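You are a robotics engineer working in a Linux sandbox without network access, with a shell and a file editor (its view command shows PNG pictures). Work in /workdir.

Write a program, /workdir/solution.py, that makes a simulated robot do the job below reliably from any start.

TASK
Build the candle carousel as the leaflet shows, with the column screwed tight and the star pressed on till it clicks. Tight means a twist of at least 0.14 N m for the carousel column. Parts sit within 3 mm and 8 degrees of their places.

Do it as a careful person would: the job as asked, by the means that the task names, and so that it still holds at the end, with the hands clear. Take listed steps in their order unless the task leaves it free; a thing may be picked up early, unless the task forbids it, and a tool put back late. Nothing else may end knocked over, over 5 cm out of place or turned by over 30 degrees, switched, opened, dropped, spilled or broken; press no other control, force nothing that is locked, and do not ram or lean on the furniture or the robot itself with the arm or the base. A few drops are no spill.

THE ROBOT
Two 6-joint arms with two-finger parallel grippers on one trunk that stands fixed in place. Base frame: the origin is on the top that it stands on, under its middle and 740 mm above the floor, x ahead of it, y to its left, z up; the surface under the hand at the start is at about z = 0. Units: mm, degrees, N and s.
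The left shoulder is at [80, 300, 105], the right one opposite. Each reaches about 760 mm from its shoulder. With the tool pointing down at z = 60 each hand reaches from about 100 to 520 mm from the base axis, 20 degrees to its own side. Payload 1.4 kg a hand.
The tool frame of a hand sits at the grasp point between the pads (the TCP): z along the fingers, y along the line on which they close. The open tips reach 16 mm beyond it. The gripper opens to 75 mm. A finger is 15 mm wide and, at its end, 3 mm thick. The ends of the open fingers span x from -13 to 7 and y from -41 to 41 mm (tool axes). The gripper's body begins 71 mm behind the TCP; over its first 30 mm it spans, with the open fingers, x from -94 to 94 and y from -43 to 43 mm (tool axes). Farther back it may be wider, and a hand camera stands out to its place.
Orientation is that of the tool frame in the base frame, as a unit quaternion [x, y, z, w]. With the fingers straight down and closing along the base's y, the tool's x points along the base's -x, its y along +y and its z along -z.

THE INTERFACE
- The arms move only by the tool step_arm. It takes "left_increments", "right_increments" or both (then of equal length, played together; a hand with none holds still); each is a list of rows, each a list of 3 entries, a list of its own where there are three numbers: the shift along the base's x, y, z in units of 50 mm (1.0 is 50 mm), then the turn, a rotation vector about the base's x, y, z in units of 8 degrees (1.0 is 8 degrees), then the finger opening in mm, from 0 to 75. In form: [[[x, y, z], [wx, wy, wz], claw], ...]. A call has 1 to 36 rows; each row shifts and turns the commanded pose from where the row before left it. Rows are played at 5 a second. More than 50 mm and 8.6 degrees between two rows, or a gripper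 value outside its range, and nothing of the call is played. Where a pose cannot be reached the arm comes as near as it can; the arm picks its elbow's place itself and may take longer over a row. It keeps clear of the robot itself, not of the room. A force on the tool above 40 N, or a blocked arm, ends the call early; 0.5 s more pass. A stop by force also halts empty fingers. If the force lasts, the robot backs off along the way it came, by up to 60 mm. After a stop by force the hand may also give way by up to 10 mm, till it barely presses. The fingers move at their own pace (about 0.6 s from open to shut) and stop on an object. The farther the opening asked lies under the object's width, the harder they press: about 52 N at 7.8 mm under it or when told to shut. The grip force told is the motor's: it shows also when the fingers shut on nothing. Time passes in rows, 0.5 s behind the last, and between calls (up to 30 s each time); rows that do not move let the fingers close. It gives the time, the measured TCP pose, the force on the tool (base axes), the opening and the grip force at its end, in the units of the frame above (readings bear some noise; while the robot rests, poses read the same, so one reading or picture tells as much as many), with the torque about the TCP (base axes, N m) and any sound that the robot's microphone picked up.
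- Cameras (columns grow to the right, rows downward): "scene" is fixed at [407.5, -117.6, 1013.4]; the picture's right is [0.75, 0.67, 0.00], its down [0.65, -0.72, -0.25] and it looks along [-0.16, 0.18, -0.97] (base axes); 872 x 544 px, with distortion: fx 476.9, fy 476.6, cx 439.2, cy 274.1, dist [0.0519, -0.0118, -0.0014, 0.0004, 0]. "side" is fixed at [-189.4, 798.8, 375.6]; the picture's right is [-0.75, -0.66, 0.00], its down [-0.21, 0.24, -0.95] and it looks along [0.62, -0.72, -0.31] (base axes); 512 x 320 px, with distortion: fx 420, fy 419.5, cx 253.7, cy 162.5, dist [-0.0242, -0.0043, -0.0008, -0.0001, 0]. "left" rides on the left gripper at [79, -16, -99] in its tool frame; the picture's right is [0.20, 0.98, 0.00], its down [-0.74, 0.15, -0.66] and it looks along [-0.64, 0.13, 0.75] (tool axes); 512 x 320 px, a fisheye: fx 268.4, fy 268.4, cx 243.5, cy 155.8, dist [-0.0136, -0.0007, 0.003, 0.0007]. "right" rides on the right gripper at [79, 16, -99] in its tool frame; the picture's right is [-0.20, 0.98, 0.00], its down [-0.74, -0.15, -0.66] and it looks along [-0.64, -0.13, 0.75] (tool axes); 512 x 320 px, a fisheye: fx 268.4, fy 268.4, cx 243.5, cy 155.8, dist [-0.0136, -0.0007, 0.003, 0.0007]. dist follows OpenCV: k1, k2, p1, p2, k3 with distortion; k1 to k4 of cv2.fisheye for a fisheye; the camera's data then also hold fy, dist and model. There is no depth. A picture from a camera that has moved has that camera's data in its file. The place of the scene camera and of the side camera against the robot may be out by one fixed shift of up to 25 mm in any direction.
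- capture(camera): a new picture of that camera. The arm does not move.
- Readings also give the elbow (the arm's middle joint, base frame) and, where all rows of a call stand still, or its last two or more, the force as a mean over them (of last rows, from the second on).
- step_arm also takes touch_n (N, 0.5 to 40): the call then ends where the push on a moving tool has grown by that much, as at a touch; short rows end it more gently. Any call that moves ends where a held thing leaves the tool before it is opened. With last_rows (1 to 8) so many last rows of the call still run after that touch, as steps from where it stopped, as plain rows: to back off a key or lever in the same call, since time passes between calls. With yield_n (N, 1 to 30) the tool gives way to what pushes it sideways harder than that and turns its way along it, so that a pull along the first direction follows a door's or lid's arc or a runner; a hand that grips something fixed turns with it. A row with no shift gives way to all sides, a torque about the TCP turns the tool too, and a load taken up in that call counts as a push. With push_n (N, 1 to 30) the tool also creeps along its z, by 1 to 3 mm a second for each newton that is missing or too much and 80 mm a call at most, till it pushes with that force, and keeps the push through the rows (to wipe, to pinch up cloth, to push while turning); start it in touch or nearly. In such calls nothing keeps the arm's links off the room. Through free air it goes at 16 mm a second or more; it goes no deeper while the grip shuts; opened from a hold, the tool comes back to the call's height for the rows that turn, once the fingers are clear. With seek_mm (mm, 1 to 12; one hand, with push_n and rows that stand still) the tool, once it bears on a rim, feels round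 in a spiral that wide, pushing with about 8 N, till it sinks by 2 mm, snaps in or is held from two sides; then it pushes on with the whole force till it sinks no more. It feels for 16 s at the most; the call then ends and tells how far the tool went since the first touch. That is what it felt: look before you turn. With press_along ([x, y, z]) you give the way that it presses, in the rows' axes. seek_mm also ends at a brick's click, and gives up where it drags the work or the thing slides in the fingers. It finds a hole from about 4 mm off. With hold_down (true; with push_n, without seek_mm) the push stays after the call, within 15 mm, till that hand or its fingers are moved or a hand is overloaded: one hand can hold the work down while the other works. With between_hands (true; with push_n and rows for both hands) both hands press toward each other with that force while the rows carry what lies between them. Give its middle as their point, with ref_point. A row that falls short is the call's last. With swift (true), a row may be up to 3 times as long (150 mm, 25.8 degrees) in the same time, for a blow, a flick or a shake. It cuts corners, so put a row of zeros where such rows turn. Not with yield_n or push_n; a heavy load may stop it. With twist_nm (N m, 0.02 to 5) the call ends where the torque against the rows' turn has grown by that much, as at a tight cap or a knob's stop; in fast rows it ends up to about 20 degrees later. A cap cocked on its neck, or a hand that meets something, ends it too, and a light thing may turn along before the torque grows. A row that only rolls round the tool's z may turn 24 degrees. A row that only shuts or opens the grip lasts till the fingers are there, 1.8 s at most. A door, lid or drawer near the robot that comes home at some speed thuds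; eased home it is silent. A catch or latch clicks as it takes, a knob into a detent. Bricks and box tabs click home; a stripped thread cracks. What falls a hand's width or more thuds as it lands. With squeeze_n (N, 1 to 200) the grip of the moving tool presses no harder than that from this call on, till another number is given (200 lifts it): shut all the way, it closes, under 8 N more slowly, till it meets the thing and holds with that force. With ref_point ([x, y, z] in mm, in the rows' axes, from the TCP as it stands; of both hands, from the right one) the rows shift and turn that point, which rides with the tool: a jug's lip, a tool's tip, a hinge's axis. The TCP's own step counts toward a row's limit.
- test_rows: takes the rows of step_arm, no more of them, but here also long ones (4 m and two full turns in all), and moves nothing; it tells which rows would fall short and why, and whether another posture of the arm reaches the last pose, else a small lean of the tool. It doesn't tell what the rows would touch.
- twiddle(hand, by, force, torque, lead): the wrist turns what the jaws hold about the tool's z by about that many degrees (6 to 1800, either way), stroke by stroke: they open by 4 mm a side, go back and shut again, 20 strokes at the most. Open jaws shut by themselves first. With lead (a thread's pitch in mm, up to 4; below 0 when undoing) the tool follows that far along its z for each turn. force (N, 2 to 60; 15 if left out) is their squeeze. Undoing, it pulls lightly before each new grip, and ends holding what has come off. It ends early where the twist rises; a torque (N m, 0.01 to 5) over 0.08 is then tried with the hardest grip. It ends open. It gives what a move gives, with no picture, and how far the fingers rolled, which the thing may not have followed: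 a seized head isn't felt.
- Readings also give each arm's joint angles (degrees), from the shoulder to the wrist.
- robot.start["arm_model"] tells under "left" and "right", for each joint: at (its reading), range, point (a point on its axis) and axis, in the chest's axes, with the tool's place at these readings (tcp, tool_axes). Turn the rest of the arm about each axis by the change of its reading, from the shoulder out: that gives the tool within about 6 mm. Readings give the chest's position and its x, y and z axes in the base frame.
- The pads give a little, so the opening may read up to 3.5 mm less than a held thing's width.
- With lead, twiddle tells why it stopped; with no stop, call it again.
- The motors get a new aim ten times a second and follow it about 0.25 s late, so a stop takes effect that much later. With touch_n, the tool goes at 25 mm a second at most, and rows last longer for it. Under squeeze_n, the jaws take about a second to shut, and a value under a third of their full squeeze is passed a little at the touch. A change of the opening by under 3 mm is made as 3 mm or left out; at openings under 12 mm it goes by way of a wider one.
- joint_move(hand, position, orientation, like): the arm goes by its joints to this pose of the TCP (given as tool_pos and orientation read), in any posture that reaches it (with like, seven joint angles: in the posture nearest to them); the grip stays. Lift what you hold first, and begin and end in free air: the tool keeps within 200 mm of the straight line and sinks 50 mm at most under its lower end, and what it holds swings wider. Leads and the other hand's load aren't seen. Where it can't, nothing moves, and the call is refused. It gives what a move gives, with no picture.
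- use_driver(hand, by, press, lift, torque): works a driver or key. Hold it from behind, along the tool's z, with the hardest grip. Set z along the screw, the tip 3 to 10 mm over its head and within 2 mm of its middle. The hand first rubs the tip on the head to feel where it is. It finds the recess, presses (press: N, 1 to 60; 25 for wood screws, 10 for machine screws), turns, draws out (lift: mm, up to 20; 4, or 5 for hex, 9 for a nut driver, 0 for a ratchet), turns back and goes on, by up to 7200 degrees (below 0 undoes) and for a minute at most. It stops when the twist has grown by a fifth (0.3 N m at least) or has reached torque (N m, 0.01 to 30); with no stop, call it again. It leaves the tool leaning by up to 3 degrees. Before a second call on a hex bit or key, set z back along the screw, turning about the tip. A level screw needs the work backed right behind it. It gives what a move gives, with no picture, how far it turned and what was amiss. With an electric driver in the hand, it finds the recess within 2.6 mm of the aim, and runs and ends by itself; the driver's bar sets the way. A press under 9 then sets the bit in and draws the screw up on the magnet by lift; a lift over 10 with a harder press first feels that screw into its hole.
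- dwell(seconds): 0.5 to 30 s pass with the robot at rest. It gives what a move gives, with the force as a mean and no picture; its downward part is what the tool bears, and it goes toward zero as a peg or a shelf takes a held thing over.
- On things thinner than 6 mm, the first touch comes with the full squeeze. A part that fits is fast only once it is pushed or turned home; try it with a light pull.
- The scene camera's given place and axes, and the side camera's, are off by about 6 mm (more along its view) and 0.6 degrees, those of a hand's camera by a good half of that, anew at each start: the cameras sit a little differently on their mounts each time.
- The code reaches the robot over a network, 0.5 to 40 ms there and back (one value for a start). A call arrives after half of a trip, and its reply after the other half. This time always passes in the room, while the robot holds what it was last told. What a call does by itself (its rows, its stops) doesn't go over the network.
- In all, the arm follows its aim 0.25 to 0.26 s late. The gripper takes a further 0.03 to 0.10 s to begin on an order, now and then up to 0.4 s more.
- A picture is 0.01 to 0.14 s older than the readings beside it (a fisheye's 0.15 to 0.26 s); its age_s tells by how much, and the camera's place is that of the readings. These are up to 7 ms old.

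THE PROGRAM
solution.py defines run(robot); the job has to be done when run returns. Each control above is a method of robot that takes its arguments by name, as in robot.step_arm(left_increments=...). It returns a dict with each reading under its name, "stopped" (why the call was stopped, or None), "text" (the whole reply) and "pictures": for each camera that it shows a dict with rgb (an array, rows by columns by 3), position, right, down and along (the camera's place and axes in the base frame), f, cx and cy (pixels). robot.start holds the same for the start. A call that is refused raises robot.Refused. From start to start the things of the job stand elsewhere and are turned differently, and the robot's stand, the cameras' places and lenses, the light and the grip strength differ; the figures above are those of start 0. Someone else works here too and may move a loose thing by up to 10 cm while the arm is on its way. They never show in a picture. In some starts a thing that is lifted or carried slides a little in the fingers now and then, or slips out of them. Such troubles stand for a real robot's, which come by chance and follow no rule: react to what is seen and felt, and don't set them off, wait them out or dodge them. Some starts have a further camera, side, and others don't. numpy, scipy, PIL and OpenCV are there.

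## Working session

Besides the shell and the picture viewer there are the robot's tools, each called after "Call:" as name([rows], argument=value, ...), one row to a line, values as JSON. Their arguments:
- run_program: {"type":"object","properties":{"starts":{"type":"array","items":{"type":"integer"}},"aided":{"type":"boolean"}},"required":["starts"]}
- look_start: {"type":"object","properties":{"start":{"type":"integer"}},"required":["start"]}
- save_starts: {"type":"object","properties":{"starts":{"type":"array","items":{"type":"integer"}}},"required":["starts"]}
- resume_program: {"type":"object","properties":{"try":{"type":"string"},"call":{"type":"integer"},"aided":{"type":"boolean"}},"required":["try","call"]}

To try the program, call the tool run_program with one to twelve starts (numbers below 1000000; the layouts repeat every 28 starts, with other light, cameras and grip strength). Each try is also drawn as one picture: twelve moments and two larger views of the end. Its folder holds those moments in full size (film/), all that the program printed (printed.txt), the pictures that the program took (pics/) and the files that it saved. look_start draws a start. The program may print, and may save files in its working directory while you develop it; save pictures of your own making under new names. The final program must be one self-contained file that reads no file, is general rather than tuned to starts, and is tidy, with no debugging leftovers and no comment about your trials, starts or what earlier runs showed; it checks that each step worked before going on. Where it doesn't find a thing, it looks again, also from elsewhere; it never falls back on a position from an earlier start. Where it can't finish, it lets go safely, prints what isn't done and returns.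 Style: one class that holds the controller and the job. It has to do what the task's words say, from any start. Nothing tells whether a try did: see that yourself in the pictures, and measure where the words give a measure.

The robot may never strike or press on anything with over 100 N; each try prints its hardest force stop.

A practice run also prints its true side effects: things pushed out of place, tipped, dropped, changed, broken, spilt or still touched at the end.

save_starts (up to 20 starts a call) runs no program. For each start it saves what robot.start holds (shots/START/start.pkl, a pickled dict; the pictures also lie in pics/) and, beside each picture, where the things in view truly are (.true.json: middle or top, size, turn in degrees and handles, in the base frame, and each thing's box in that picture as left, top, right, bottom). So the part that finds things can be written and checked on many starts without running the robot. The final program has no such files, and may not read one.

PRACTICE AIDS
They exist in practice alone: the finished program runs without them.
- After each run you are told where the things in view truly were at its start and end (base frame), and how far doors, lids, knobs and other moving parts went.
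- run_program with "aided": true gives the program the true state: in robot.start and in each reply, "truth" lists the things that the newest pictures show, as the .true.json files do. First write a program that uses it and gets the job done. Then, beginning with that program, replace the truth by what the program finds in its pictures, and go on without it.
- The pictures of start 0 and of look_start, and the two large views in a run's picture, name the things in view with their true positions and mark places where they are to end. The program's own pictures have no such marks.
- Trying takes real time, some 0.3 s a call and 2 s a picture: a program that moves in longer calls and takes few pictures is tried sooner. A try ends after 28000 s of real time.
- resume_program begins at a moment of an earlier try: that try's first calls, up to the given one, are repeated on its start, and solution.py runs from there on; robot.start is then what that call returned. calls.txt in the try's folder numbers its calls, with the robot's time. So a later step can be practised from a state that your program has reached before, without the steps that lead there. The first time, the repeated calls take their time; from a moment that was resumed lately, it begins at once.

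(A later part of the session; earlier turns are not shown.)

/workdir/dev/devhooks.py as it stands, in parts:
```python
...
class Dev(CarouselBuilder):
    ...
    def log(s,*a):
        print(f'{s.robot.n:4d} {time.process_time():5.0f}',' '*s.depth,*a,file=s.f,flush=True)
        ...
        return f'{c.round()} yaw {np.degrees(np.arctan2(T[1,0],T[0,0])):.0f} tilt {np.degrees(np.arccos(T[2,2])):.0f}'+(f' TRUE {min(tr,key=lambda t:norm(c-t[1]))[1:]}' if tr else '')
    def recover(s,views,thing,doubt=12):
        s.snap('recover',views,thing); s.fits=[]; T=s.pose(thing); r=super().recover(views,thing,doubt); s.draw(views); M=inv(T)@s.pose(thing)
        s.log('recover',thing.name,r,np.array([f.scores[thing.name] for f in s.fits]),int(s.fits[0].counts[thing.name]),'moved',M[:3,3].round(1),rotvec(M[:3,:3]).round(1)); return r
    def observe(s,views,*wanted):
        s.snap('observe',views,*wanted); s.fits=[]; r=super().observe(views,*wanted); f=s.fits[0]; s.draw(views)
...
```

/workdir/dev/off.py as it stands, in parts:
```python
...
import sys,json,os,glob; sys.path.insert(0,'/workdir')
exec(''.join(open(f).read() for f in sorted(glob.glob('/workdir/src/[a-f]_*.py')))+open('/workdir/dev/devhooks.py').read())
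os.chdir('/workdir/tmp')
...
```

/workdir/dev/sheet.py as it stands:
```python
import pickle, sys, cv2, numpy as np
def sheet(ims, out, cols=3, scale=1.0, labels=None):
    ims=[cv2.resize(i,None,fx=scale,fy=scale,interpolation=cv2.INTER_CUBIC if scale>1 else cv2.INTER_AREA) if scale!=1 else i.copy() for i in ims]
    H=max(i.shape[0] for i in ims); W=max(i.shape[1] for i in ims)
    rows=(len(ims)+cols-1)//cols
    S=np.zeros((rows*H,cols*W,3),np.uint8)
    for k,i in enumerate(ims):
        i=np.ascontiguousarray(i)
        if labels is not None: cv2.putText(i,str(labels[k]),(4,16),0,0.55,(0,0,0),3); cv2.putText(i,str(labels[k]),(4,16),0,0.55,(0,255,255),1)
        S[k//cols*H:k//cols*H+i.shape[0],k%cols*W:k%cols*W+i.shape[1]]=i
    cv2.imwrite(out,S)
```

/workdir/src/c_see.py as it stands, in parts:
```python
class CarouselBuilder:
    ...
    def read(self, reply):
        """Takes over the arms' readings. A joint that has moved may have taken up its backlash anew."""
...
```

Call:
run_program(starts=[9,3,5,22,25,1], aided=true)

```text
start 9: the program ran to its end; ended at 1300 s after 670 calls; force stops 0; side effects: none; picture: runs/034_start9/film.png
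truly, at the start (base frame, mm): carousel dish middle [290.0, 150.0, 21.0], turned -90.0 degrees; short red candle middle [220.0, 466.0, 51.0], turned -90.0 degrees; short red candle middle [220.0, 422.0, 51.0], turned -90.0 degrees; short red candle middle [220.0, 378.0, 51.0], turned -90.0 degrees; short red candle middle [220.0, 334.0, 51.0], turned -90.0 degrees; bell yoke middle [134.0, -11.0, 22.0], turned -154.0 degrees; chime bell middle [157.0, -238.0, 20.0], turned 51.0 degrees; chime bell middle [265.0, 8.0, 20.0], turned -30.0 degrees; carousel collar middle [384.0, 308.0, 19.0], turned -91.0 degrees; vane wheel middle [362.0, -192.0, 20.0], turned -164.0 degrees; carousel column middle [380.0, 5.0, 97.0], turned -90.0 degrees; top star middle [326.0, 312.0, 15.0], turned 89.0 degrees; carousel leaflet middle [550.0, 377.0, 133.0], turned -89.0 degrees; blue prep board middle [290.0, 150.0, 4.0], turned -90.0 degrees; candle rack middle [220.0, 400.0, 18.0], turned -90.0 degrees
truly, at the end (base frame, mm): carousel dish middle [291.0, 151.0, 21.0], turned -90.0 degrees; short red candle middle [247.0, 194.0, 54.0], turned -82.0 degrees; short red candle middle [247.0, 107.0, 54.0], turned 106.0 degrees; short red candle middle [334.0, 194.0, 54.0], turned -166.0 degrees; short red candle middle [334.0, 107.0, 54.0], turned -90.0 degrees; bell yoke middle [291.0, 151.0, 137.0], turned -90.0 degrees; chime bell middle [291.0, 201.0, 141.0], turned 111.0 degrees; chime bell middle [290.0, 101.0, 141.0], turned -37.0 degrees; carousel collar middle [291.0, 150.0, 153.0], turned -103.0 degrees; vane wheel middle [291.0, 150.0, 176.0], turned -135.0 degrees; carousel column middle [291.0, 151.0, 111.0], turned -68.0 degrees; top star middle [291.0, 151.0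, 215.0], turned 90.0 degrees; candle rack middle [219.0, 400.0, 18.0], turned -91.0 degrees; blue prep board middle [290.0, 150.0, 4.0], turned -90.0 degrees; carousel leaflet middle [550.0, 377.0, 133.0], turned -89.0 degrees
star: the left hand was held up: None
The carousel is built.

start 3: the program ran to its end; ended at 1092 s after 472 calls; force stops 0; side effects: none; picture: runs/034_start3/film.png
truly, at the start (base frame, mm): carousel dish middle [282.0, -65.0, 21.0], turned -118.0 degrees; short red candle middle [220.0, 216.0, 51.0], turned -90.0 degrees; short red candle middle [220.0, 172.0, 51.0], turned -90.0 degrees; short red candle middle [220.0, 128.0, 51.0], turned -90.0 degrees; short red candle middle [220.0, 84.0, 51.0], turned -90.0 degrees; bell yoke middle [128.0, -243.0, 18.0], turned 94.0 degrees; chime bell middle [145.0, -479.0, 20.0], turned 69.0 degrees; chime bell middle [180.0, -336.0, 20.0], turned -88.0 degrees; carousel collar middle [406.0, 199.0, 19.0], turned -80.0 degrees; vane wheel middle [398.0, -380.0, 20.0], turned -42.0 degrees; carousel column middle [380.0, -245.0, 97.0], turned -90.0 degrees; top star middle [387.0, 252.0, 15.0], turned -39.0 degrees; carousel leaflet middle [545.0, 117.0, 133.0], turned -90.0 degrees; candle rack middle [220.0, 150.0, 18.0], turned -90.0 degrees; blue prep board middle [290.0, -100.0, 4.0], turned -90.0 degrees
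truly, at the end (base frame, mm): carousel dish middle [284.0, -67.0, 21.0], turned -119.0 degrees; short red candle middle [268.0, -7.0, 54.0], turned -176.0 degrees; short red candle middle [224.0, -83.0, 54.0], turned -137.0 degrees; short red candle middle [344.0, -50.0, 54.0], turned -59.0 degrees; short red candle middle [301.0, -126.0, 54.0], turned -100.0 degrees; bell yoke middle [128.0, -243.0, 18.0], turned 94.0 degrees; chime bell middle [145.0, -479.0, 20.0], turned 69.0 degrees; chime bell middle [180.0, -336.0, 20.0], turned -88.0 degrees; carousel collar middle [406.0, 199.0, 19.0], turned -80.0 degrees; vane wheel middle [398.0, -380.0, 20.0], turned -42.0 degrees; carousel column middle [284.0, -67.0, 111.0], turned -83.0 degrees; top star middle [387.0, 252.0, 15.0], turned -39.0 degrees; candle rack middle [220.0, 149.0, 18.0], turned -90.0 degrees; blue prep board middle [290.0, -100.0, 4.0], turned -90.0 degrees; carousel leaflet middle [545.0, 117.0, 133.0], turned -90.0 degrees
yoke: no grip brings the yoke to its place
yoke: no grip brings the yoke to its place
yoke: no grip brings the yoke to its place
yoke: no grip brings the yoke to its place
yoke: no grip brings the yoke to its place
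yoke: no grip brings the yoke to its place
yoke: no grip brings the yoke to its place
yoke: no grip brings the yoke to its place
yoke: no grip brings the yoke to its place
Stopped: the yoke can't be mounted
Not done: the wheel is not mounted, the yoke is not mounted, the star is not mounted, the collar is not mounted, the bell is not mounted, the bell 2 is not mounted

start 5: the program ran to its end; ended at 1241 s after 678 calls; force stops 0; side effects: none; picture: runs/034_start5/film.png
truly, at the start (base frame, mm): carousel dish middle [311.0, 113.0, 21.0], turned 32.0 degrees; short red candle middle [270.0, 416.0, 51.0], turned -90.0 degrees; short red candle middle [270.0, 372.0, 51.0], turned -90.0 degrees; short red candle middle [270.0, 328.0, 51.0], turned -90.0 degrees; short red candle middle [270.0, 284.0, 51.0], turned -90.0 degrees; bell yoke middle [221.0, -144.0, 23.0], turned 21.0 degrees; chime bell middle [316.0, -298.0, 20.0], turned -21.0 degrees; chime bell middle [215.0, -297.0, 20.0], turned -9.0 degrees; carousel collar middle [463.0, 222.0, 19.0], turned -115.0 degrees; vane wheel middle [432.0, -163.0, 20.0], turned 32.0 degrees; carousel column middle [430.0, -45.0, 97.0], turned -90.0 degrees; top star middle [369.0, 424.0, 15.0], turned -81.0 degrees; candle rack middle [270.0, 350.0, 18.0], turned -90.0 degrees; carousel leaflet middle [594.0, 300.0, 133.0], turned -89.0 degrees; blue prep board middle [340.0, 100.0, 4.0], turned -90.0 degrees
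truly, at the end (base frame, mm): carousel dish middle [311.0, 114.0, 21.0], turned 32.0 degrees; short red candle middle [251.0, 128.0, 54.0], turned -134.0 degrees; short red candle middle [325.0, 175.0, 54.0], turned -135.0 degrees; short red candle middle [297.0, 54.0, 54.0], turned -102.0 degrees; short red candle middle [372.0, 99.0, 54.0], turned -88.0 degrees; bell yoke middle [312.0, 114.0, 137.0], turned 30.0 degrees; chime bell middle [269.0, 88.0, 141.0], turned 24.0 degrees; chime bell middle [355.0, 138.0, 141.0], turned 9.0 degrees; carousel collar middle [311.0, 113.0, 153.0], turned -141.0 degrees; vane wheel middle [312.0, 114.0, 176.0], turned 30.0 degrees; carousel column middle [311.0, 114.0, 111.0], turned -58.0 degrees; top star middle [311.0, 114.0, 216.0], turned 176.0 degrees; candle rack middle [269.0, 347.0, 18.0], turned -91.0 degrees; blue prep board middle [340.0, 100.0, 4.0], turned -90.0 degrees; carousel leaflet middle [594.0, 300.0, 133.0], turned -89.0 degrees
column: 'column'
star: 'column'
star: 'column'
star: 'column'
star: 'column'
star: 'column'
star: 'column'
star: 'column'
star: 'column'
Stopped: the star can't be mounted
Not done: the star is not fast

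start 22: the program ran to its end; ended at 1178 s after 636 calls; force stops 0; side effects: none; picture: runs/034_start22/film.png
truly, at the start (base frame, mm): carousel dish middle [340.0, 100.0, 21.0], turned -90.0 degrees; short red candle middle [270.0, 416.0, 51.0], turned -90.0 degrees; short red candle middle [270.0, 372.0, 51.0], turned -90.0 degrees; short red candle middle [270.0, 328.0, 51.0], turned -90.0 degrees; short red candle middle [270.0, 284.0, 51.0], turned -90.0 degrees; bell yoke middle [238.0, -126.0, 23.0], turned -70.0 degrees; chime bell middle [314.0, -270.0, 20.0], turned -112.0 degrees; chime bell middle [393.0, -279.0, 20.0], turned 138.0 degrees; carousel collar middle [375.0, 381.0, 19.0], turned 83.0 degrees; vane wheel middle [410.0, -170.0, 20.0], turned -90.0 degrees; carousel column middle [430.0, -45.0, 97.0], turned -90.0 degrees; top star middle [451.0, 310.0, 15.0], turned 36.0 degrees; candle rack middle [270.0, 350.0, 18.0], turned -90.0 degrees; carousel leaflet middle [593.0, 324.0, 133.0], turned -89.0 degrees; blue prep board middle [340.0, 100.0, 4.0], turned -90.0 degrees
truly, at the end (base frame, mm): carousel dish middle [340.0, 101.0, 21.0], turned -90.0 degrees; short red candle middle [297.0, 145.0, 54.0], turned -168.0 degrees; short red candle middle [296.0, 58.0, 54.0], turned 103.0 degrees; short red candle middle [384.0, 145.0, 54.0], turned -45.0 degrees; short red candle middle [384.0, 56.0, 54.0], turned -106.0 degrees; bell yoke middle [340.0, 101.0, 137.0], turned -89.0 degrees; chime bell middle [340.0, 151.0, 141.0], turned -83.0 degrees; chime bell middle [340.0, 51.0, 141.0], turned -161.0 degrees; carousel collar middle [340.0, 101.0, 153.0], turned 50.0 degrees; vane wheel middle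 [341.0, 100.0, 176.0], turned -90.0 degrees; carousel column middle [340.0, 101.0, 111.0], turned -75.0 degrees; top star middle [340.0, 101.0, 215.0], turned 91.0 degrees; candle rack middle [270.0, 350.0, 18.0], turned -90.0 degrees; blue prep board middle [340.0, 100.0, 4.0], turned -90.0 degrees; carousel leaflet middle [593.0, 324.0, 133.0], turned -89.0 degrees
candle: the right hand was held up: out of reach
The carousel is built.

start 25: the program ran to its end; ended at 1467 s after 695 calls; force stops 0; side effects: none; picture: runs/034_start25/film.png
truly, at the start (base frame, mm): carousel dish middle [290.0, 150.0, 21.0], turned -90.0 degrees; short red candle middle [220.0, 466.0, 51.0], turned -90.0 degrees; short red candle middle [220.0, 422.0, 51.0], turned -90.0 degrees; short red candle middle [220.0, 378.0, 51.0], turned -90.0 degrees; short red candle middle [220.0, 334.0, 51.0], turned -90.0 degrees; bell yoke middle [153.0, -6.0, 23.0], turned -169.0 degrees; chime bell middle [147.0, -226.0, 20.0], turned 93.0 degrees; chime bell middle [263.0, -224.0, 20.0], turned 89.0 degrees; carousel collar middle [381.0, 483.0, 19.0], turned -73.0 degrees; vane wheel middle [434.0, -167.0, 20.0], turned -128.0 degrees; carousel column middle [380.0, 5.0, 97.0], turned -90.0 degrees; top star middle [305.0, 532.0, 15.0], turned -83.0 degrees; candle rack middle [220.0, 400.0, 18.0], turned -90.0 degrees; carousel leaflet middle [543.0, 354.0, 133.0], turned -90.0 degrees; blue prep board middle [290.0, 150.0, 4.0], turned -90.0 degrees
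truly, at the end (base frame, mm): carousel dish middle [288.0, 149.0, 21.0], turned -91.0 degrees; short red candle middle [245.0, 193.0, 54.0], turned 31.0 degrees; short red candle middle [244.0, 105.0, 54.0], turned 169.0 degrees; short red candle middle [332.0, 192.0, 54.0], turned -161.0 degrees; short red candle middle [332.0, 104.0, 54.0], turned -109.0 degrees; bell yoke middle [289.0, 148.0, 137.0], turned -88.0 degrees; chime bell middle [290.0, 98.0, 141.0], turned 170.0 degrees; chime bell middle [287.0, 198.0, 141.0], turned 136.0 degrees; carousel collar middle [381.0, 483.0, 19.0], turned -73.0 degrees; vane wheel middle [434.0, -167.0, 20.0], turned -128.0 degrees; carousel column middle [288.0, 149.0, 111.0], turned -70.0 degrees; top star middle [305.0, 532.0, 15.0], turned -83.0 degrees; candle rack middle [221.0, 397.0, 18.0], turned -90.0 degrees; blue prep board middle [290.0, 150.0, 4.0], turned -90.0 degrees; carousel leaflet middle [543.0, 354.0, 133.0], turned -90.0 degrees
column: 'column'
column: 'column'
candle 4: the candle 4 is not where it was
candle 4: no place to put the candle 4 down
candle 4: no place to put the candle 4 down
candle 4: the candle 4 sits badly in the left hand
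Stopped: 'column'
Not done: the wheel is not mounted, the star is not mounted, the collar is not mounted

start 1: the program ran to its end; ended at 1262 s after 683 calls; force stops 0; side effects: none; picture: runs/034_start1/film.png
truly, at the start (base frame, mm): carousel dish middle [364.0, 8.0, 21.0], turned 90.0 degrees; short red candle middle [270.0, 316.0, 51.0], turned -90.0 degrees; short red candle middle [270.0, 272.0, 51.0], turned -90.0 degrees; short red candle middle [270.0, 228.0, 51.0], turned -90.0 degrees; short red candle middle [270.0, 184.0, 51.0], turned -90.0 degrees; bell yoke middle [261.0, -268.0, 23.0], turned -134.0 degrees; chime bell middle [179.0, -383.0, 17.0], turned -129.0 degrees; chime bell middle [339.0, -148.0, 20.0], turned -2.0 degrees; carousel collar middle [414.0, 153.0, 19.0], turned 8.0 degrees; vane wheel middle [466.0, -281.0, 20.0], turned 55.0 degrees; carousel column middle [430.0, -145.0, 97.0], turned -90.0 degrees; top star middle [418.0, 236.0, 15.0], turned 132.0 degrees; candle rack middle [270.0, 250.0, 18.0], turned -90.0 degrees; carousel leaflet middle [588.0, 200.0, 133.0], turned -90.0 degrees; blue prep board middle [340.0, 0.0, 4.0], turned -90.0 degrees
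truly, at the end (base frame, mm): carousel dish middle [365.0, 7.0, 21.0], turned 89.0 degrees; short red candle middle [322.0, 52.0, 54.0], turned -149.0 degrees; short red candle middle [321.0, -36.0, 54.0], turned -122.0 degrees; short red candle middle [409.0, 50.0, 54.0], turned -137.0 degrees; short red candle middle [409.0, -37.0, 54.0], turned -107.0 degrees; bell yoke middle [365.0, 8.0, 137.0], turned -89.0 degrees; chime bell middle [366.0, -43.0, 141.0], turned -71.0 degrees; chime bell middle [364.0, 57.0, 141.0], turned 29.0 degrees; carousel collar middle [365.0, 7.0, 153.0], turned 8.0 degrees; vane wheel middle [366.0, 7.0, 176.0], turned 89.0 degrees; carousel column middle [365.0, 7.0, 111.0], turned -89.0 degrees; top star middle [365.0, 7.0, 215.0], turned 89.0 degrees; candle rack middle [270.0, 249.0, 18.0], turned -90.0 degrees; carousel leaflet middle [588.0, 200.0, 133.0], turned -90.0 degrees
bell 2: the bell 2 is not where it was
The carousel is built.
```

```bash
cd /workdir; grep -n -A14 "KeyError(" runs/034_start5/log.txt | head -40 | cut -c1-200; for s in 9 22 1 25 5; do echo == $s; grep -n "!!" runs/034_start$s/log.txt | cut -c1-160; done; grep -n -B3 -A8 "find yoke" runs/034_start3/log.txt | head -70 | cut -c1-220
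```

```text
110: 170    66    !! KeyError('column') Traceback (most recent call last):
111-  File "solution.py", line 1924, in g
112-    try: return f(s,*a,**k)
113-                ~^^^^^^^^^^
114-  File "solution.py", line 1666, in screw
115-    free = self.regrip(hand, column, grip, 36)
116-  File "solution.py", line 1637, in regrip
117-    self.look(self.hands, self.dish, column, search=self.dish)
118-    ~~~~~~~~~^^^^^^^^^^^^^^^^^^^^^^^^^^^^^^^^^^^^^^^^^^^^^^^^^
119-  File "solution.py", line 1096, in look
120-    if not self.recover(views, thing):
121-           ~~~~~~~~~~~~^^^^^^^^^^^^^^
122-  File "solution.py", line 1906, in recover
123-    s.log('recover',thing.name,r,np.array([f.scores[thing.name] for f in s.fits]),int(s.fits[0].counts[thing.name]),'moved',M[:3,3].round(1),rotvec(M[:3,:3]).round(1)); return r
124-                                           ~~~~~~~~^^^^^^^^^^^^
--
553: 660   163   !! KeyError('column') of(part, seat))
554-    ~~~~~~~~~~~~~^^^^^^^^^^^^^^^^^^^^^^^^^^^^^^^^^^^^^^^
555-  File "solution.py", line 1532, in stand_by
556-    self.review(self.hands, self.dish, seat.host)
557-    ~~~~~~~~~~~^^^^^^^^^^^^^^^^^^^^^^^^^^^^^^^^^^
558-  File "solution.py", line 1545, in review
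559-    self.look(hands, *wanted, search=self.yoke in wanted and self.yoke.parent is self.column and self.yoke)
560-    ~~~~~~~~~^^^^^^^^^^^^^^^^^^^^^^^^^^^^^^^^^^^^^^^^^^^^^^^^^^^^^^^^^^^^^^^^^^^^^^^^^^^^^^^^^^^^^^^^^^^^^^
561-  File "solution.py", line 1096, in look
562-    if not self.recover(views, thing):
563-           ~~~~~~~~~~~~^^^^^^^^^^^^^^
564-  File "solution.py", line 1906, in recover
565-    s.log('recover',thing.name,r,np.array([f.scores[thing.name] for f in s.fits]),int(s.fits[0].counts[thing.name]),'moved',M[:3,3].round(1),rotvec(M[:3,:3]).round(1)); return r
566-                                           ~~~~~~~~^^^^^^^^^^^^
567-KeyError: 'column'
--
574: 662   164   !! KeyError('column') of(part, seat))
575-    ~~~~~~~~~~~~~^^^^^^^^^^^^^^^^^^^^^^^^^^^^^^^^^^^^^^^
576-  File "solution.py", line 1532, in stand_by
577-    self.review(self.hands, self.dish, seat.host)
578-    ~~~~~~~~~~~^^^^^^^^^^^^^^^^^^^^^^^^^^^^^^^^^^
579-  File "solution.py", line 1545, in review
580-    self.look(hands, *wanted, search=self.yoke in wanted and self.yoke.parent is self.column and self.yoke)
581-    ~~~~~~~~~^^^^^^^^^^^^^^^^^^^^^^^^^^^^^^^^^^^^^^^^^^^^^^^^^^^^^^^^^^^^^^^^^^^^^^^^^^^^^^^^^^^^^^^^^^^^^^
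== 9
513: 632   200    !! RuntimeError('the left hand was held up: None') 
== 22
126: 192    67    !! RuntimeError('the right hand was held up: out of reach') 
== 1
325: 448   136    !! RuntimeError('the bell 2 is not where it was') 
== 25
150: 221   118    !! KeyError('column') Traceback (most recent call last):
175: 228   120    !! KeyError('column') Traceback (most recent call last):
375: 459   161   !! RuntimeError('the candle 4 is not where it was') 
397: 481   177    !! RuntimeError('no place to put the candle 4 down') 
418: 502   190    !! RuntimeError('no place to put the candle 4 down') 
422: 502   190    !! RuntimeError('the candle 4 sits badly in the left hand') 
593: 694   247   !! KeyError('column') y", line 1924, in g
== 5
110: 170    66    !! KeyError('column') Traceback (most recent call last):
553: 660   163   !! KeyError('column') of(part, seat))
574: 662   164   !! KeyError('column') of(part, seat))
595: 664   164   !! KeyError('column') of(part, seat))
616: 666   165   !! KeyError('column') of(part, seat))
637: 668   165   !! KeyError('column') of(part, seat))
658: 670   166   !! KeyError('column') of(part, seat))
679: 672   166   !! KeyError('column') of(part, seat))
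700: 674   167   !! KeyError('column') of(part, seat))
719: 675   167   !! RuntimeError("out of the right hand's reach") 
278- 401   102   offset [ 0.  -0.7  0.1] rot [-0.6  0.1  0. ] F  
279- 401   102  CHECKPOINT yoke_0 call 401
280- 401   102  > mount yoke
281: 401   102   > find yoke
282- 405   103    look mat:0.74/266 sur 1
283- 405   105    hunt yoke right False [0.38 0.33 0.42 0.28 0.19] [ 135. -242.   15.] yaw 93 tilt 3 TRUE ([128.0, -243.0, 18.0], 94.0, 29)
284- 409   105    look mat:0.85/330 yoke:0.18/259 sur 1
285- 409   108    hunt yoke left True [0.51 0.55 0.36 0.34 0.28] [ 127. -249.   14.] yaw 95 tilt 24 TRUE ([128.0, -243.0, 18.0], 94.0, 29)
286- 409   114   !! RuntimeError('no grip brings the yoke to its place') 
287- 409   114  > back_off
288- 409   114  > mount yoke
289: 409   114   > find yoke
290- 412   114    look mat:0.75/267 sur 1
291- 412   116    hunt yoke right False [0.43 0.43 0.43 0.28 0.43] [ 127. -249.   14.] yaw 95 tilt 24 TRUE ([128.0, -243.0, 18.0], 94.0, 29)
292- 416   117    look mat:0.88/277 sur 7
293- 416   121    hunt yoke left True [0.51 0.48 0.2  0.36 0.19] [ 126. -247.   14.] yaw 96 tilt 25 TRUE ([128.0, -243.0, 18.0], 94.0, 29)
294- 416   127   !! RuntimeError('no grip brings the yoke to its place') 
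295- 416   127  > back_off
296- 416   127  > mount yoke
297: 416   127   > find yoke
298- 420   127    look mat:0.75/268 sur 0
299- 420   129    hunt yoke right False [0.39 0.24 0.41 0.41 0.42] [ 126. -247.   14.] yaw 96 tilt 25 TRUE ([128.0, -243.0, 18.0], 94.0, 29)
300- 424   129    look mat:0.82/322 yoke:0.38/266 sur 2
301- 424   133    hunt yoke left True [0.48 0.48 0.12 0.31 0.42] [ 128. -248.   14.] yaw 95 tilt 25 TRUE ([128.0, -243.0, 18.0], 94.0, 29)
302- 424   140   !! RuntimeError('no grip brings the yoke to its place') 
303- 424   140  > back_off
304- 424   140  > mount yoke
305: 424   140   > find yoke
306- 428   140    look mat:0.77/266 sur 1
307- 428   142    hunt yoke right False [0.45 0.44 0.28 0.37 0.41] [ 128. -248.   14.] yaw 95 tilt 25 TRUE ([128.0, -243.0, 18.0], 94.0, 29)
308- 432   143    look mat:0.85/313 sur 1
309- 432   145    hunt yoke left True [0.54 0.3  0.38 0.52 0.45] [ 127. -248.   14.] yaw 95 tilt 26 TRUE ([128.0, -243.0, 18.0], 94.0, 29)
310- 432   150   !! RuntimeError('no grip brings the yoke to its place') 
311- 432   150  > back_off
312- 432   150  > mount yoke
313: 432   150   > find yoke
314- 436   151    look mat:0.73/266 sur 4
315- 436   153    hunt yoke right False [0.45 0.29 0.24 0.44 0.26] [ 127. -248.   14.] yaw 95 tilt 26 TRUE ([128.0, -243.0, 18.0], 94.0, 29)
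316- 440   154    look mat:0.90/286 sur 4
317- 440   158    hunt yoke left True [0.58 0.19 0.6  0.19 0.19] [ 126. -247.   14.] yaw 96 tilt 24 TRUE ([128.0, -243.0, 18.0], 94.0, 29)
318- 440   164   !! RuntimeError('no grip brings the yoke to its place') 
319- 440   164  > back_off
320- 440   164  > mount yoke
321: 440   164   > find yoke
322- 444   165    look mat:0.72/267 sur 1
323- 444   168    hunt yoke right False [0.28 0.25 0.41 0.42 0.41] [ 126. -247.   14.] yaw 96 tilt 24 TRUE ([128.0, -243.0, 18.0], 94.0, 29)
324- 448   168    look mat:0.85/313 yoke:0.36/265 sur 2
325- 448   171    hunt yoke left True [0.49 0.38 0.32 0.45 0.5 ] [ 127. -248.   14.] yaw 95 tilt 25 TRUE ([128.0, -243.0, 18.0], 94.0, 29)
326- 448   177   !! RuntimeError('no grip brings the yoke to its place') 
327- 448   177  > back_off
328- 448   177  > mount yoke
329: 448   177   > find yoke
330- 452   177    look mat:0.73/267 sur 2
331- 452   180    hunt yoke right False [0.39 0.45 0.26 0.44 0.27] [ 127. -248.   14.] yaw 95 tilt 25 TRUE ([128.0, -243.0, 18.0], 94.0, 29)
332- 456   181    look mat:0.88/276 yoke:0.37/268 sur 3
333- 456   186    hunt yoke left True [0.5  0.53 0.18 0.17 0.18] [ 126. -247.   14.] yaw 96 tilt 24 TRUE ([128.0, -243.0, 18.0], 94.0, 29)
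334- 456   191   !! RuntimeError('no grip brings the yoke to its place') 
335- 456   191  > back_off
336- 456   191  > mount yoke
337: 456   191   > find yoke
338- 460   192    look mat:0.73/267 sur 2
339- 460   194    hunt yoke right False [0.41 0.24 0.28 0.44 0.26] [ 126. -247.   14.] yaw 96 tilt 24 TRUE ([128.0, -243.0, 18.0], 94.0, 29)
340- 463   195    look mat:0.81/307 yoke:0.25/253 sur 4
341- 463   200    hunt yoke left True [0.6  0.4  0.4  0.4  0.62] [ 130. -247.   17.] yaw 94 tilt 28 TRUE ([128.0, -243.0, 18.0], 94.0, 29)
342- 463   206   !! RuntimeError('no grip brings the yoke to its place') 
343- 463   206  > back_off
344- 463   206  > mount yoke
345: 463   206   > find yoke
346- 466   207    look mat:0.76/266 sur 1
347- 466   209    hunt yoke right False [0.42 0.29 0.27 0.43 0.43] [ 129. -247.   17.] yaw 94 tilt 28 TRUE ([128.0, -243.0, 18.0], 94.0, 29)
```

```bash
cd /workdir && python - <<'EOF'
s=open('dev/devhooks.py').read()
s=s.replace("""    def recover(s,views,thing,doubt=12):
""","""    def recover(s,views,thing,doubt=12):
        if thing is s.column and thing.parent is s.dish:
            r=super().recover(views,thing,doubt); s.log('recover column via dish',r); return r
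""")
open('dev/devhooks.py','w').write(s)
EOF
sed -n 96,110p runs/034_start5/log.txt | cut -c1-220; echo ...; sed -n 125,140p runs/034_start5/log.txt | cut -c1-220; echo ...; sed -n 515,553p runs/034_start5/log.txt | cut -c1-220
```

```text
 133    59    trim [ 0.3 -1.8  0.5 -0.1 -0.2  0. ] -> [-0.3  0.   0.2  0.2  0.2 -0.1] 2
 139    60    recover dish True [0.6 0.6 0.6 0.6] 1390 moved [ 0.1  0.2 -0. ] [ 0.  0. -0.]
 139    61    look dish:0.60/1391 column:0.54/578 candle 3:0.31/20 sur 2
 139    61    offset [ 0.  -0.1 -3.1] rot [ 0.  -0.1  0. ] F  [('column', [311.0, 114.0, 112.0], 66.0, 0)]
 140    61    trim [ 1.7 -0.8  0.5  0.1 -0.4  0. ] -> [-0.9  0.2 -0.5  0.1  0.4 -0.1] 1
 146    62    recover dish True [0.61 0.61 0.6  0.61] 1332 moved [-0.   0.2  0. ] [ 0.  0. -0.]
 146    62    look dish:0.61/1334 column:0.54/575 sur 2
 146    62    offset [ 0.1 -0.1 -3.5] rot [ 0.  -0.1  0. ] F  [('column', [311.0, 114.0, 111.0], -53.0, 0)]
 147    62    trim [ 1.2 -0.7 -0.6  0.1  0.2  0. ] -> [ 0.4 -0.6 -0.3  0.3  0.5  0. ] 1
 170    63    recover dish True [0.62 0.62 0.62 0.62] 1246 moved [0.1 0.3 0. ] [-0.1  0.  -0.4]
 170    64    look dish:0.63/1245 column:0.39/547 sur 2 AMISS column
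 170    64    offset [-0.   0.  -3.5] rot [0. 0. 0.] F  [('column', [311.0, 114.0, 111.0], -58.0, 0)]
 170    65    recover dish True [0.62 0.62 0.62 0.62] 1245 moved [ 0. -0.  0.] [-0.  0. -0.]
 170    66    look column:0.38/547 sur 1 AMISS column
 170    66    !! KeyError('column') Traceback (most recent call last):
...
KeyError: 'column'

 170    66  > back_off
 170    66  > mount column
 170    66   > find column
 174    66    look column:0.48/273 candle 3:0.32/10 sur 1
 174    67   plan column left tilt 50 stop None
 174    67   > pick left hand column
 177    68    recover dish True [0.59 0.59 0.59 0.59] 389 moved [ 1.1 -0.3 -0. ] [0.  0.  0.1]
 177    68    look column:0.44/307 sur 5
 177    68    recover column True [0.44] 307 moved [ 0.1  0.  -0.1] [ 0.2 -0.1 -0.1]
 177    68    look column:0.44/307 sur 1
 179    68    look column:0.43/350 sur 3
 181    68    trim [ 0.9 -1.6 -1.6 -0.1 -0.  -0.1] -> [-0.5 -0.5  0.1  0.  -0.1 -0. ] 1
 182    69    look column:0.45/355 sur 2
 183    69    grip column gap 25.5 pad in part [ 0.1 -0.1 79.7]
...
 619   157    look star:0.58/73 collar:0.13/7 sur 1
 622   158    look column:0.50/79 collar:0.34/16 sur 2
 622   158    offset [0. 0. 0.] rot [ 0.1  0.1 -0. ] F  [('column', [311.0, 114.0, 111.0], -58.0, 0)]
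 623   158   > enter right hand
 625   158    look column:0.41/73 star:0.52/163 sur 3
 625   158    offset [ 0.4 -0.3 20.9] rot [0.1 0.4 0.2] F [2.5 1.5 0.9] [('star', [311.0, 114.0, 240.0], 179.0, 1)]
 626   158    trim [-2.3 -2.5 -3.4  0.5 -0.2 -0.1] -> [-0.2 -0.5 -1.   0.4 -0.1 -0.1] 1
 628   158    look column:0.44/59 star:0.52/166 sur 2
 628   158    offset [ 1.2  0.4 15.6] rot [ 0.1  0.5 -0. ] F [-0.4 -0.6  0.1] [('star', [310.0, 113.0, 234.0], 179.0, 1)]
 629   158    trim [-0.3 -0.8 -1.2  0.5 -0.1  0. ] -> [ 0.5 -0.3 -0.8  0.7  0.  -0. ] 1
 631   159    look column:0.48/58 star:0.62/161 sur 1
 631   159    offset [ 1.4  0.7 14.5] rot [ 0.4  0.6 -0.3] F [4.7 3.6 0.5] [('star', [310.0, 113.0, 233.0], 179.0, 1)]
 631   159    trim [ 0.2 -0.  -0.8  0.8 -0.   0.1] ->  0
 635   159    look column:0.44/43 star:0.56/129 sur 4
 635   159    offset [-0.  -0.1  1.3] rot [ 1.7 -0.3 -0.4] F [1.  0.3 3.7] [('star', [311.0, 115.0, 220.0], 179.0, 1)]
 635   159   > lower right hand
 638   160    look column:0.44/44 star:0.58/129 sur 2
 638   160    offset [-0.2 -0.2  1.5] rot [-0.5  0.6 -0. ] F [ 0.4 -0.2  0.3] [('star', [311.0, 114.0, 220.0], 179.0, 2)]
 638   160   > release right hand column
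 642   160   look column:0.38/45 star:0.53/236 sur 5
 642   160   offset [-0.3 -0.3 -1.5] rot [-0.   0.2 -1.3] F  [('star', [311.0, 114.0, 216.0], 178.0, 0)]
 642   160  > mount star
 642   160   > find star
 646   161    look star:0.39/124 dish:0.25/7 yoke:0.35/49 column:0.23/27 sur 2 AMISS star
 646   161    recover star True [0.41 0.41 0.41 0.4 ] 124 moved [ 0.8 -0.7  0.4] [0.7 0.3 1.5]
 646   161   plan star right tilt 66 stop None
 646   161   > pick right hand star
 650   162    recover star True [0.7  0.7  0.7  0.71] 145 moved [-0.7  0.5 -0.7] [-1.1  0.6 -4.9]
 650   162    look star:0.71/145 sur 1
 652   162    look star:0.48/157 sur 2
 654   162    trim [ 3.  -1.9 -2.2 -0.2  0.1 -0. ] -> [ 0.  -0.6  0.9 -0.  -0.4  0. ] 1
 655   162    look star:0.47/171 collar:0.24/6 sur 2
 656   162    trim [ 0.7 -1.1  1.4 -0.  -0.4  0.1] -> [-0.2 -0.  -0.2  0.3 -0.1  0.1] 1
 657   162    look star:0.45/171 bell:0.33/11 sur 1
 658   162    grip star gap 5.5 pad in part [-0.1  0.  34.8]
 660   163   look  sur 1 AMISS column
 660   163   offset [0. 0. 0.] rot [ 0.1  0.1 -0. ] F  [('column', [311.0, 114.0, 111.0], -58.0, 0)]
 660   163   recover dish False [0. 0. 0. 0.] 0 moved [0. 0. 0.] [0. 0. 0.]
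 660   163   !! KeyError('column') of(part, seat))
```

```bash
cd /workdir && sed -n 135,150p runs/034_start25/log.txt | cut -c1-220; echo ...;  sed -n 166,175p runs/034_start25/log.txt | cut -c1-220; echo ...; sed -n 352,450p runs/034_start25/log.txt | cut -c1-220; echo ...; sed -n 583,594p runs/034_start25/log.txt | cut -c1-250
```

```text
 199   111    offset [ 0.1 -0.  -2.1] rot [ 0.1 -0.1  0. ] F  [('column', [290.0, 150.0, 113.0], -36.0, 0)]
 200   111    trim [ 1.2 -0.9 -0.1 -0.5 -0.9  0.1] -> [-0.5  0.1  0.2 -0.2 -0.4  0.2] 1
 206   113    recover dish True [0.61 0.6  0.6  0.61] 1327 moved [-0.1 -0.1  0. ] [-0.   0.  -0.1]
 206   113    look dish:0.61/1331 column:0.52/565 candle 3:0.18/9 wheel:0.38/66 sur 1
 206   113    offset [ 0.1  0.  -2.6] rot [ 0.  -0.1  0. ] F  [('column', [290.0, 150.0, 112.0], -150.0, 0)]
 208   113    trim [ 0.8 -0.6  1.7  0.  -1.3  0.1] -> [-0.4  0.1 -0.2  0.3 -0.2  0.1] 2
 214   114    recover dish True [0.6 0.6 0.6 0.5] 1250 moved [-1.4 -0.7 -0. ] [-0.1 -0.   0.9]
 214   115    look dish:0.61/1248 column:0.51/541 candle 3:0.07/11 wheel:0.40/60 sur 3
 214   115    offset [ 0.1  0.  -3.1] rot [ 0.1 -0.1  0. ] F  [('column', [289.0, 150.0, 112.0], 91.0, 0)]
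 215   115    trim [-1.5 -1.9 -1.8 -0.2 -0.5  0. ] -> [ 0.6  0.8  0.9  0.3 -0.9 -0.2] 1
 221   116    recover dish True [0.43 0.4  0.37 0.37] 1400 moved [-0.  -0.8 -0.1] [-0.1 -0.1  1.4]
 221   117    look dish:0.48/1386 column:0.34/565 candle 3:0.14/11 candle 4:0.15/24 wheel:0.38/58 star:0.37/51 collar:0.15/30 sur 9 AMISS column
 221   117    offset [-0.   0.  -3.1] rot [0. 0. 0.] F  [('column', [289.0, 150.0, 112.0], -27.0, 0)]
 221   118    recover dish True [0.41 0.41 0.41 0.49] 1376 moved [ 0.  -0.3 -0.1] [-0.1  0.  -0.5]
 221   118    look column:0.35/564 candle 3:0.14/11 candle 4:0.14/24 wheel:0.38/58 star:0.37/51 collar:0.15/30 sur 6 AMISS column
 221   118    !! KeyError('column') Traceback (most recent call last):
...

 221   118  > back_off
 221   118  > mount column
 221   118   > find column
 225   119    look column:0.49/274 sur 4
 225   119   plan column left tilt 50 stop None
 225   119   > pick left hand column
 228   120    recover dish True [0.59 0.59 0.58 0.58] 390 moved [1.5 0.5 0. ] [ 0.   0.  -0.6]
 228   120    look column:0.26/306 rack:0.14/6 sur 4 AMISS column
 228   120    !! KeyError('column') Traceback (most recent call last):
...
 428   155   > lower left hand
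 431   155    look dish:0.57/1282 candle 4:0.45/104 sur 2
 431   155    offset [ 1.9  0.3 10.8] rot [-0.6 -0.2 -0. ] F [-0.9 -1.   9.3] 
 434   156    look dish:0.57/1285 candle 4:0.44/104 sur 2
 434   156    offset [ 2.1 -0.  10.6] rot [-0.7 -0.1 -0. ] F [-1.3  0.4 10.2] 
 437   156    look dish:0.59/1286 candle 4:0.47/102 sur 2
 437   156    offset [ 1.5 -0.2 10.6] rot [-0.6 -0.1 -0. ] F [-0.9  1.  11.1] 
 440   157    look dish:0.61/1288 candle 4:0.47/104 sur 3
 440   157    offset [ 0.8 -0.6 10.4] rot [-0.7 -0.5 -0. ] F [-0.8 -0.5  9.8] 
 443   157    look dish:0.60/1286 candle 4:0.47/105 sur 1
 443   157    offset [ 0.9 -0.9 10.3] rot [-0.2  0.7  0. ] F [-0.4  0.6 11.4] 
 446   158    look dish:0.59/1285 candle 4:0.45/104 sur 2
 446   158    offset [ 1.2 -1.5 10.2] rot [-0.5 -0.  -0. ] F [-1.7  0.4 10.6] 
 449   158    look dish:0.59/1289 candle 4:0.45/104 sur 1
 449   158    offset [ 0.3 -1.6 10. ] rot [-0.4  0.5  0. ] F [-1.3 -0.9 12. ] 
 452   159    look dish:0.59/1282 candle 4:0.43/103 sur 0
 452   159    offset [ 0.5 -2.5 10. ] rot [-0.7  0.3  0. ] F [-0.2 -1.5 10.2] 
 455   159    look dish:0.58/1289 candle 4:0.43/109 sur 1
 455   159    offset [ 2.  -3.9  9.6] rot [-1.2 -0.4 -0. ] F [-1.7  0.5 10.6] 
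 455   159   > release left hand dish
 459   160   look dish:0.60/1235 candle 4:0.11/159 sur 3 AMISS candle 4
 459   160   offset [ 2.  -3.9  9.6] rot [-1.2 -0.4 -0. ] F  
 459   161   recover candle 4 False [0.11 0.11 0.17 0.16] 151 moved [0. 0. 0.] [0. 0. 0.]
 459   161   !! RuntimeError('the candle 4 is not where it was') 
 459   161  > back_off
 459   161  > mount candle 4
 459   161   > find candle 4
 463   161    look candle 4:0.11/81 rack:0.07/11 collar:0.13/6 sur 4 AMISS candle 4
 463   162    recover candle 4 False [0.22 0.22 0.23 0.14] 77 moved [0. 0. 0.] [0. 0. 0.]
 463   162    > find dish
 465   162     look dish:0.52/721 candle 2:0.31/38 sur 2
 468   163    look candle 4:0.08/75 sur 6 AMISS candle 4
 468   163    recover candle 4 False [0.05 0.05 0.12 0.08] 80 moved [0. 0. 0.] [0. 0. 0.]
 468   165    hunt candle 4 right True [0.72 0.73 0.73 0.73 0.7 ] [223. 281.  15.] yaw 151 tilt 91 TRUE ([207.0, 277.0, 15.0], -28.0, 90)
 468   175   plan candle 4 left tilt 106 stop (array([348., -68.,  15.]), array([-0., -1.,  0.]))
 468   175   > pick left hand candle 4
 472   176    recover candle 4 True [0.63 0.62 0.64 0.63] 123 moved [ 0.2  0.4 -1.7] [-0.4  1.2  0.1]
 472   176    look candle 4:0.63/125 candle 2:0.13/20 sur 4
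 474   176    look candle 4:0.60/149 sur 2
 477   176    trim [-0.   0.5 -3.1  0.1 -0.1  0.2] -> [-0.3  0.7 -0.2  0.1 -0.5  0.4] 2
 478   176    look candle 4:0.61/160 sur 2
 479   176    grip candle 4 gap 13.8 pad in part [ 0.  -0.  49.9]
 479   176   > lift left hand
 481   177    look candle 4:0.50/112 sur 2
 481   177   > put_down left hand
 481   177    !! RuntimeError('no place to put the candle 4 down') 
 481   177  > back_off
 481   177   > put_down left hand
 483   177    look candle 4:0.54/111 sur 8
 485   177    > release left hand
 488   177    look candle 4:0.71/129 sur 5
 488   177  > mount candle 4
 488   177   > find candle 4
 491   178    look mat:0.85/210 sur 6
 491   179    hunt candle 4 left True [0.72 0.62 0.56 0.73 0.67] [386. 308.  16.] yaw 109 tilt 92 TRUE ([373.0, 306.0, 15.0], -71.0, 90)
 491   189   plan candle 4 left tilt 106 stop (array([346., -69.,  15.]), array([-0., -1.,  0.]))
 491   189   > pick left hand candle 4
 494   189    recover candle 4 True [0.73 0.73 0.73 0.72] 122 moved [ 0.2  1.  -0.3] [0.8 0.5 0.5]
 494   189    look candle 4:0.73/124 sur 5
 496   190    look candle 4:0.69/146 sur 3
 498   190    trim [-1.4 -0.1 -4.3  0.1  0.2  0. ] -> [-0.5  0.2  0.   0.1 -0.2  0. ] 1
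 499   190    look candle 4:0.57/162 sur 4
 500   190    grip candle 4 gap 13.8 pad in part [-0.   0.5 51.4]
 500   190   > lift left hand
 502   190    look candle 4:0.69/118 sur 1
 502   190   > put_down left hand
 502   190    !! RuntimeError('no place to put the candle 4 down') 
 502   190  > back_off
 502   190  > mount candle 4
 502   190   > come_over left hand
 502   190    !! RuntimeError('the candle 4 sits badly in the left hand') 
 502   190  > back_off
 502   190   > put_down left hand
 504   191    look candle 4:0.71/115 sur 3
 506   191    > release left hand
 509   191    look candle 4:0.67/129 candle 2:0.26/6 sur 2
 509   191  > mount candle 4
 509   191   > find candle 4
 512   191    look mat:0.81/151 candle:0.23/6 candle 2:0.26/8 sur 3
 512   193    hunt candle 4 left True [0.7  0.6  0.67 0.6  0.62] [391. 309.  16.] yaw 108 tilt 92 TRUE ([377.0, 307.0, 15.0], -71.0, 90)
 512   201   plan candle 4 left tilt 106 stop (array([293., -92.,  15.]), array([ 0.7, -0.7,  0. ]))
 512   201   > pick left hand candle 4
 515   202    recover candle 4 True [0.72 0.72 0.71 0.72] 123 moved [-1.6  0.4 -0.7] [-0.3  1.4  0.2]
 515   202    look candle 4:0.73/124 candle 2:0.21/7 sur 2
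 517   202    look candle 4:0.67/146 sur 2
 520   202    trim [-0.2  0.1 -2.5  0.1  0.   0.1] -> [ 0.4 -0.3  0.2  0.1 -0.3  0.3] 2
 521   202    look candle 4:0.53/163 sur 7
 522   202    grip candle 4 gap 13.8 pad in part [-0.   0.3 50.7]
 522   202   > lift left hand
 524   202    look candle 4:0.69/102 sur 2
 524   202   > put_down left hand
 526   203    look candle 4:0.69/100 wheel:0.33/149 sur 3
 528   203    > release left hand
 531   203    look candle 4:0.71/128 bell 2:0.19/13 sur 4
 531   204   plan candle 4 right tilt 66 stop None
 531   204   > pick right hand candle 4
 536   204    recover candle 4 True [0.79 0.79 0.79 0.78] 110 moved [ 2.2 -0.1  0.2] [-0.   0.5  0. ]
 536   205    look candle 4:0.78/110 bell 2:0.30/88 sur 14
 538   205    look candle 4:0.78/130 bell 2:0.39/67 sur 8
...
 690   244   recover yoke True [0.5  0.57 0.5  0.57] 240 moved [ 0.2  0.1 -0.1] [-0.8 -1.4  1.2]
 690   244   look yoke:0.57/214 bell 2:0.15/229 wheel:0.34/150 sur 4 AMISS bell 2
 690   244   offset [-0.3 -1.   5.3] rot [-0.1  0.1  0. ] F  [('bell', [290.0, 98.0, 141.0], 170.0, 0), ('bell', [287.0, 198.0, 141.0], 136.0, 0)]
 690   245   recover bell 2 True [0.6  0.59 0.6  0.16] 231 moved [ 0.1  1.2 -4.9] [ 0.6 -0.6  0.3]
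 690   245  > inspect
 694   246   recover yoke True [0.59 0.59 0.58 0.42] 111 moved [ 0.1  0.3 -0.2] [-0.8 -0.9  2. ]
 694   246   look dish:0.51/438 bell 2:0.55/81 bell:0.49/89 yoke:0.60/111 candle 4:0.40/58 candle 3:0.31/53 candle 2:0.47/44 candle:0.43/41 column:0.40/194 sur 10 AMISS column
 694   246   offset [ 0.   0.1 -0.2] rot [-0.1  0.1  0. ] F  [('column', [288.0, 149.0, 111.0], -70.0, 0)]
 694   247   recover dish True [0.51 0.51 0.51 0.51] 441 moved [0. 0. 0.] [-0.   0.   0.2]
 694   247   look column:0.39/194 candle 3:0.38/53 candle 4:0.39/58 sur 2 AMISS column
 694   247   !! KeyError('column') y", line 1924, in g
    try: return f(s,*a,**k)
```

```bash
cd /workdir && sed -n 318,354p runs/034_start25/log.txt | cut -c1-200; cat ov.sh; ./ov.sh 034_start25 0.75 2 423 424 427 428 454 455
```

```text
 390   147   > release left hand dish
 394   148   look dish:0.57/1148 candle 3:0.50/138 candle 4:0.33/7 sur 4
 394   148   offset [-0.2  0.3 -0.1] rot [ 0.5  0.3 -0. ] F  
 394   148  CHECKPOINT candle4_0 call 394
 394   148  > mount candle 4
 394   148   > find candle 4
 398   149    look candle 4:0.39/75 sur 5 AMISS candle 4
 398   150    recover candle 4 True [0.5  0.5  0.48 0.49] 73 moved [ 0.   0.  -1.3] [ 0.6 -0.1  0.3]
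 398   150   plan candle 4 left tilt 28 stop None
 398   150   > pick left hand candle 4
 401   150    recover candle 4 True [0.55 0.54 0.55 0.52] 88 moved [ 0.5 -0.4 -1.2] [1.1 0.9 0.5]
 401   151    look candle 4:0.55/84 sur 5
 403   151    look candle 4:0.54/98 sur 5
 405   151    trim [ 0.4  0.8 -1.8  0.1  0.  -0.1] -> [-0.9 -0.4 -0.   0.1 -0.1  0.2] 1
 406   151    look candle 4:0.52/112 sur 2
 407   151    grip candle 4 gap 14.0 pad in part [ 0.9 -0.9 52.5]
 407   151   > lift left hand
 409   151    look candle 4:0.59/90 sur 6
 409   151   > come_over left hand
 411   151    look candle 4:0.40/91 sur 1 AMISS candle 4
 411   152    recover candle 4 True [0.34 0.37 0.46 0.35] 91 moved [ 3.3 -1.8 -3.6] [-2.  -3.4 -1.5]
 414   153    look dish:0.57/2484 candle 4:0.31/144 wheel:0.40/105 sur 8
 415   153   > enter left hand
 417   153    look dish:0.58/1292 candle 4:0.49/133 sur 5
 417   153    offset [-0.2 -2.5 30.5] rot [-0.   1.1  0. ] F [ 0.8  0.1 -0.3] 
 419   153    trim [ 2.3 -2.2 -2.3 -0.1 -1.5 -0. ] -> [ 0.   0.6 -0.2 -0.2 -0.3 -0.1] 2
 421   154    look dish:0.56/1299 candle 4:0.42/135 sur 4
 421   154    offset [-2.1 -2.7 25.5] rot [-1.5  1.   0. ] F [ 0.2 -0.5 -0.6] 
 423   154    trim [ 0.1  1.7 -0.1  0.1 -0.4 -0. ] -> [-0.   0.3 -0.1 -0.  -0.5  0.2] 2
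 425   154    look dish:0.58/1298 candle 4:0.43/135 sur 2
 425   154    offset [-0.6 -2.6 25.4] rot [-1.3  1.   0. ] F [ 0.  -1.3 -1.4] 
 425   154    trim [-0.2 -0.2 -0.1  0.  -0.6 -0. ] ->  0
 428   155    look dish:0.57/1300 candle 4:0.42/105 sur 2
 428   155    offset [ 1.7  1.5 10.7] rot [ 1.5  0.2 -0. ] F [-0.8 -0.2  1.1] 
 428   155   > lower left hand
 431   155    look dish:0.57/1282 candle 4:0.45/104 sur 2
 431   155    offset [ 1.9  0.3 10.8] rot [-0.6 -0.2 -0. ] F [-0.9 -1.   9.3] 
#!/bin/bash
# ov.sh run scale cols n1 n2 ...
cd /workdir; python - "$@" <<'P'
import sys,glob; sys.path.insert(0,'dev')
from sheet import *
r=glob.glob('runs/'+sys.argv[1]+'*')[0]; fs=[f for n in sys.argv[4:] for f in sorted(glob.glob(f'{r}/ov/{int(n):04d}*.jpg'))]
sheet([cv2.imread(f) for f in fs],'tmp/a.png',int(sys.argv[3]),float(sys.argv[2]),[f[-9:-4] for f in fs])
P
```

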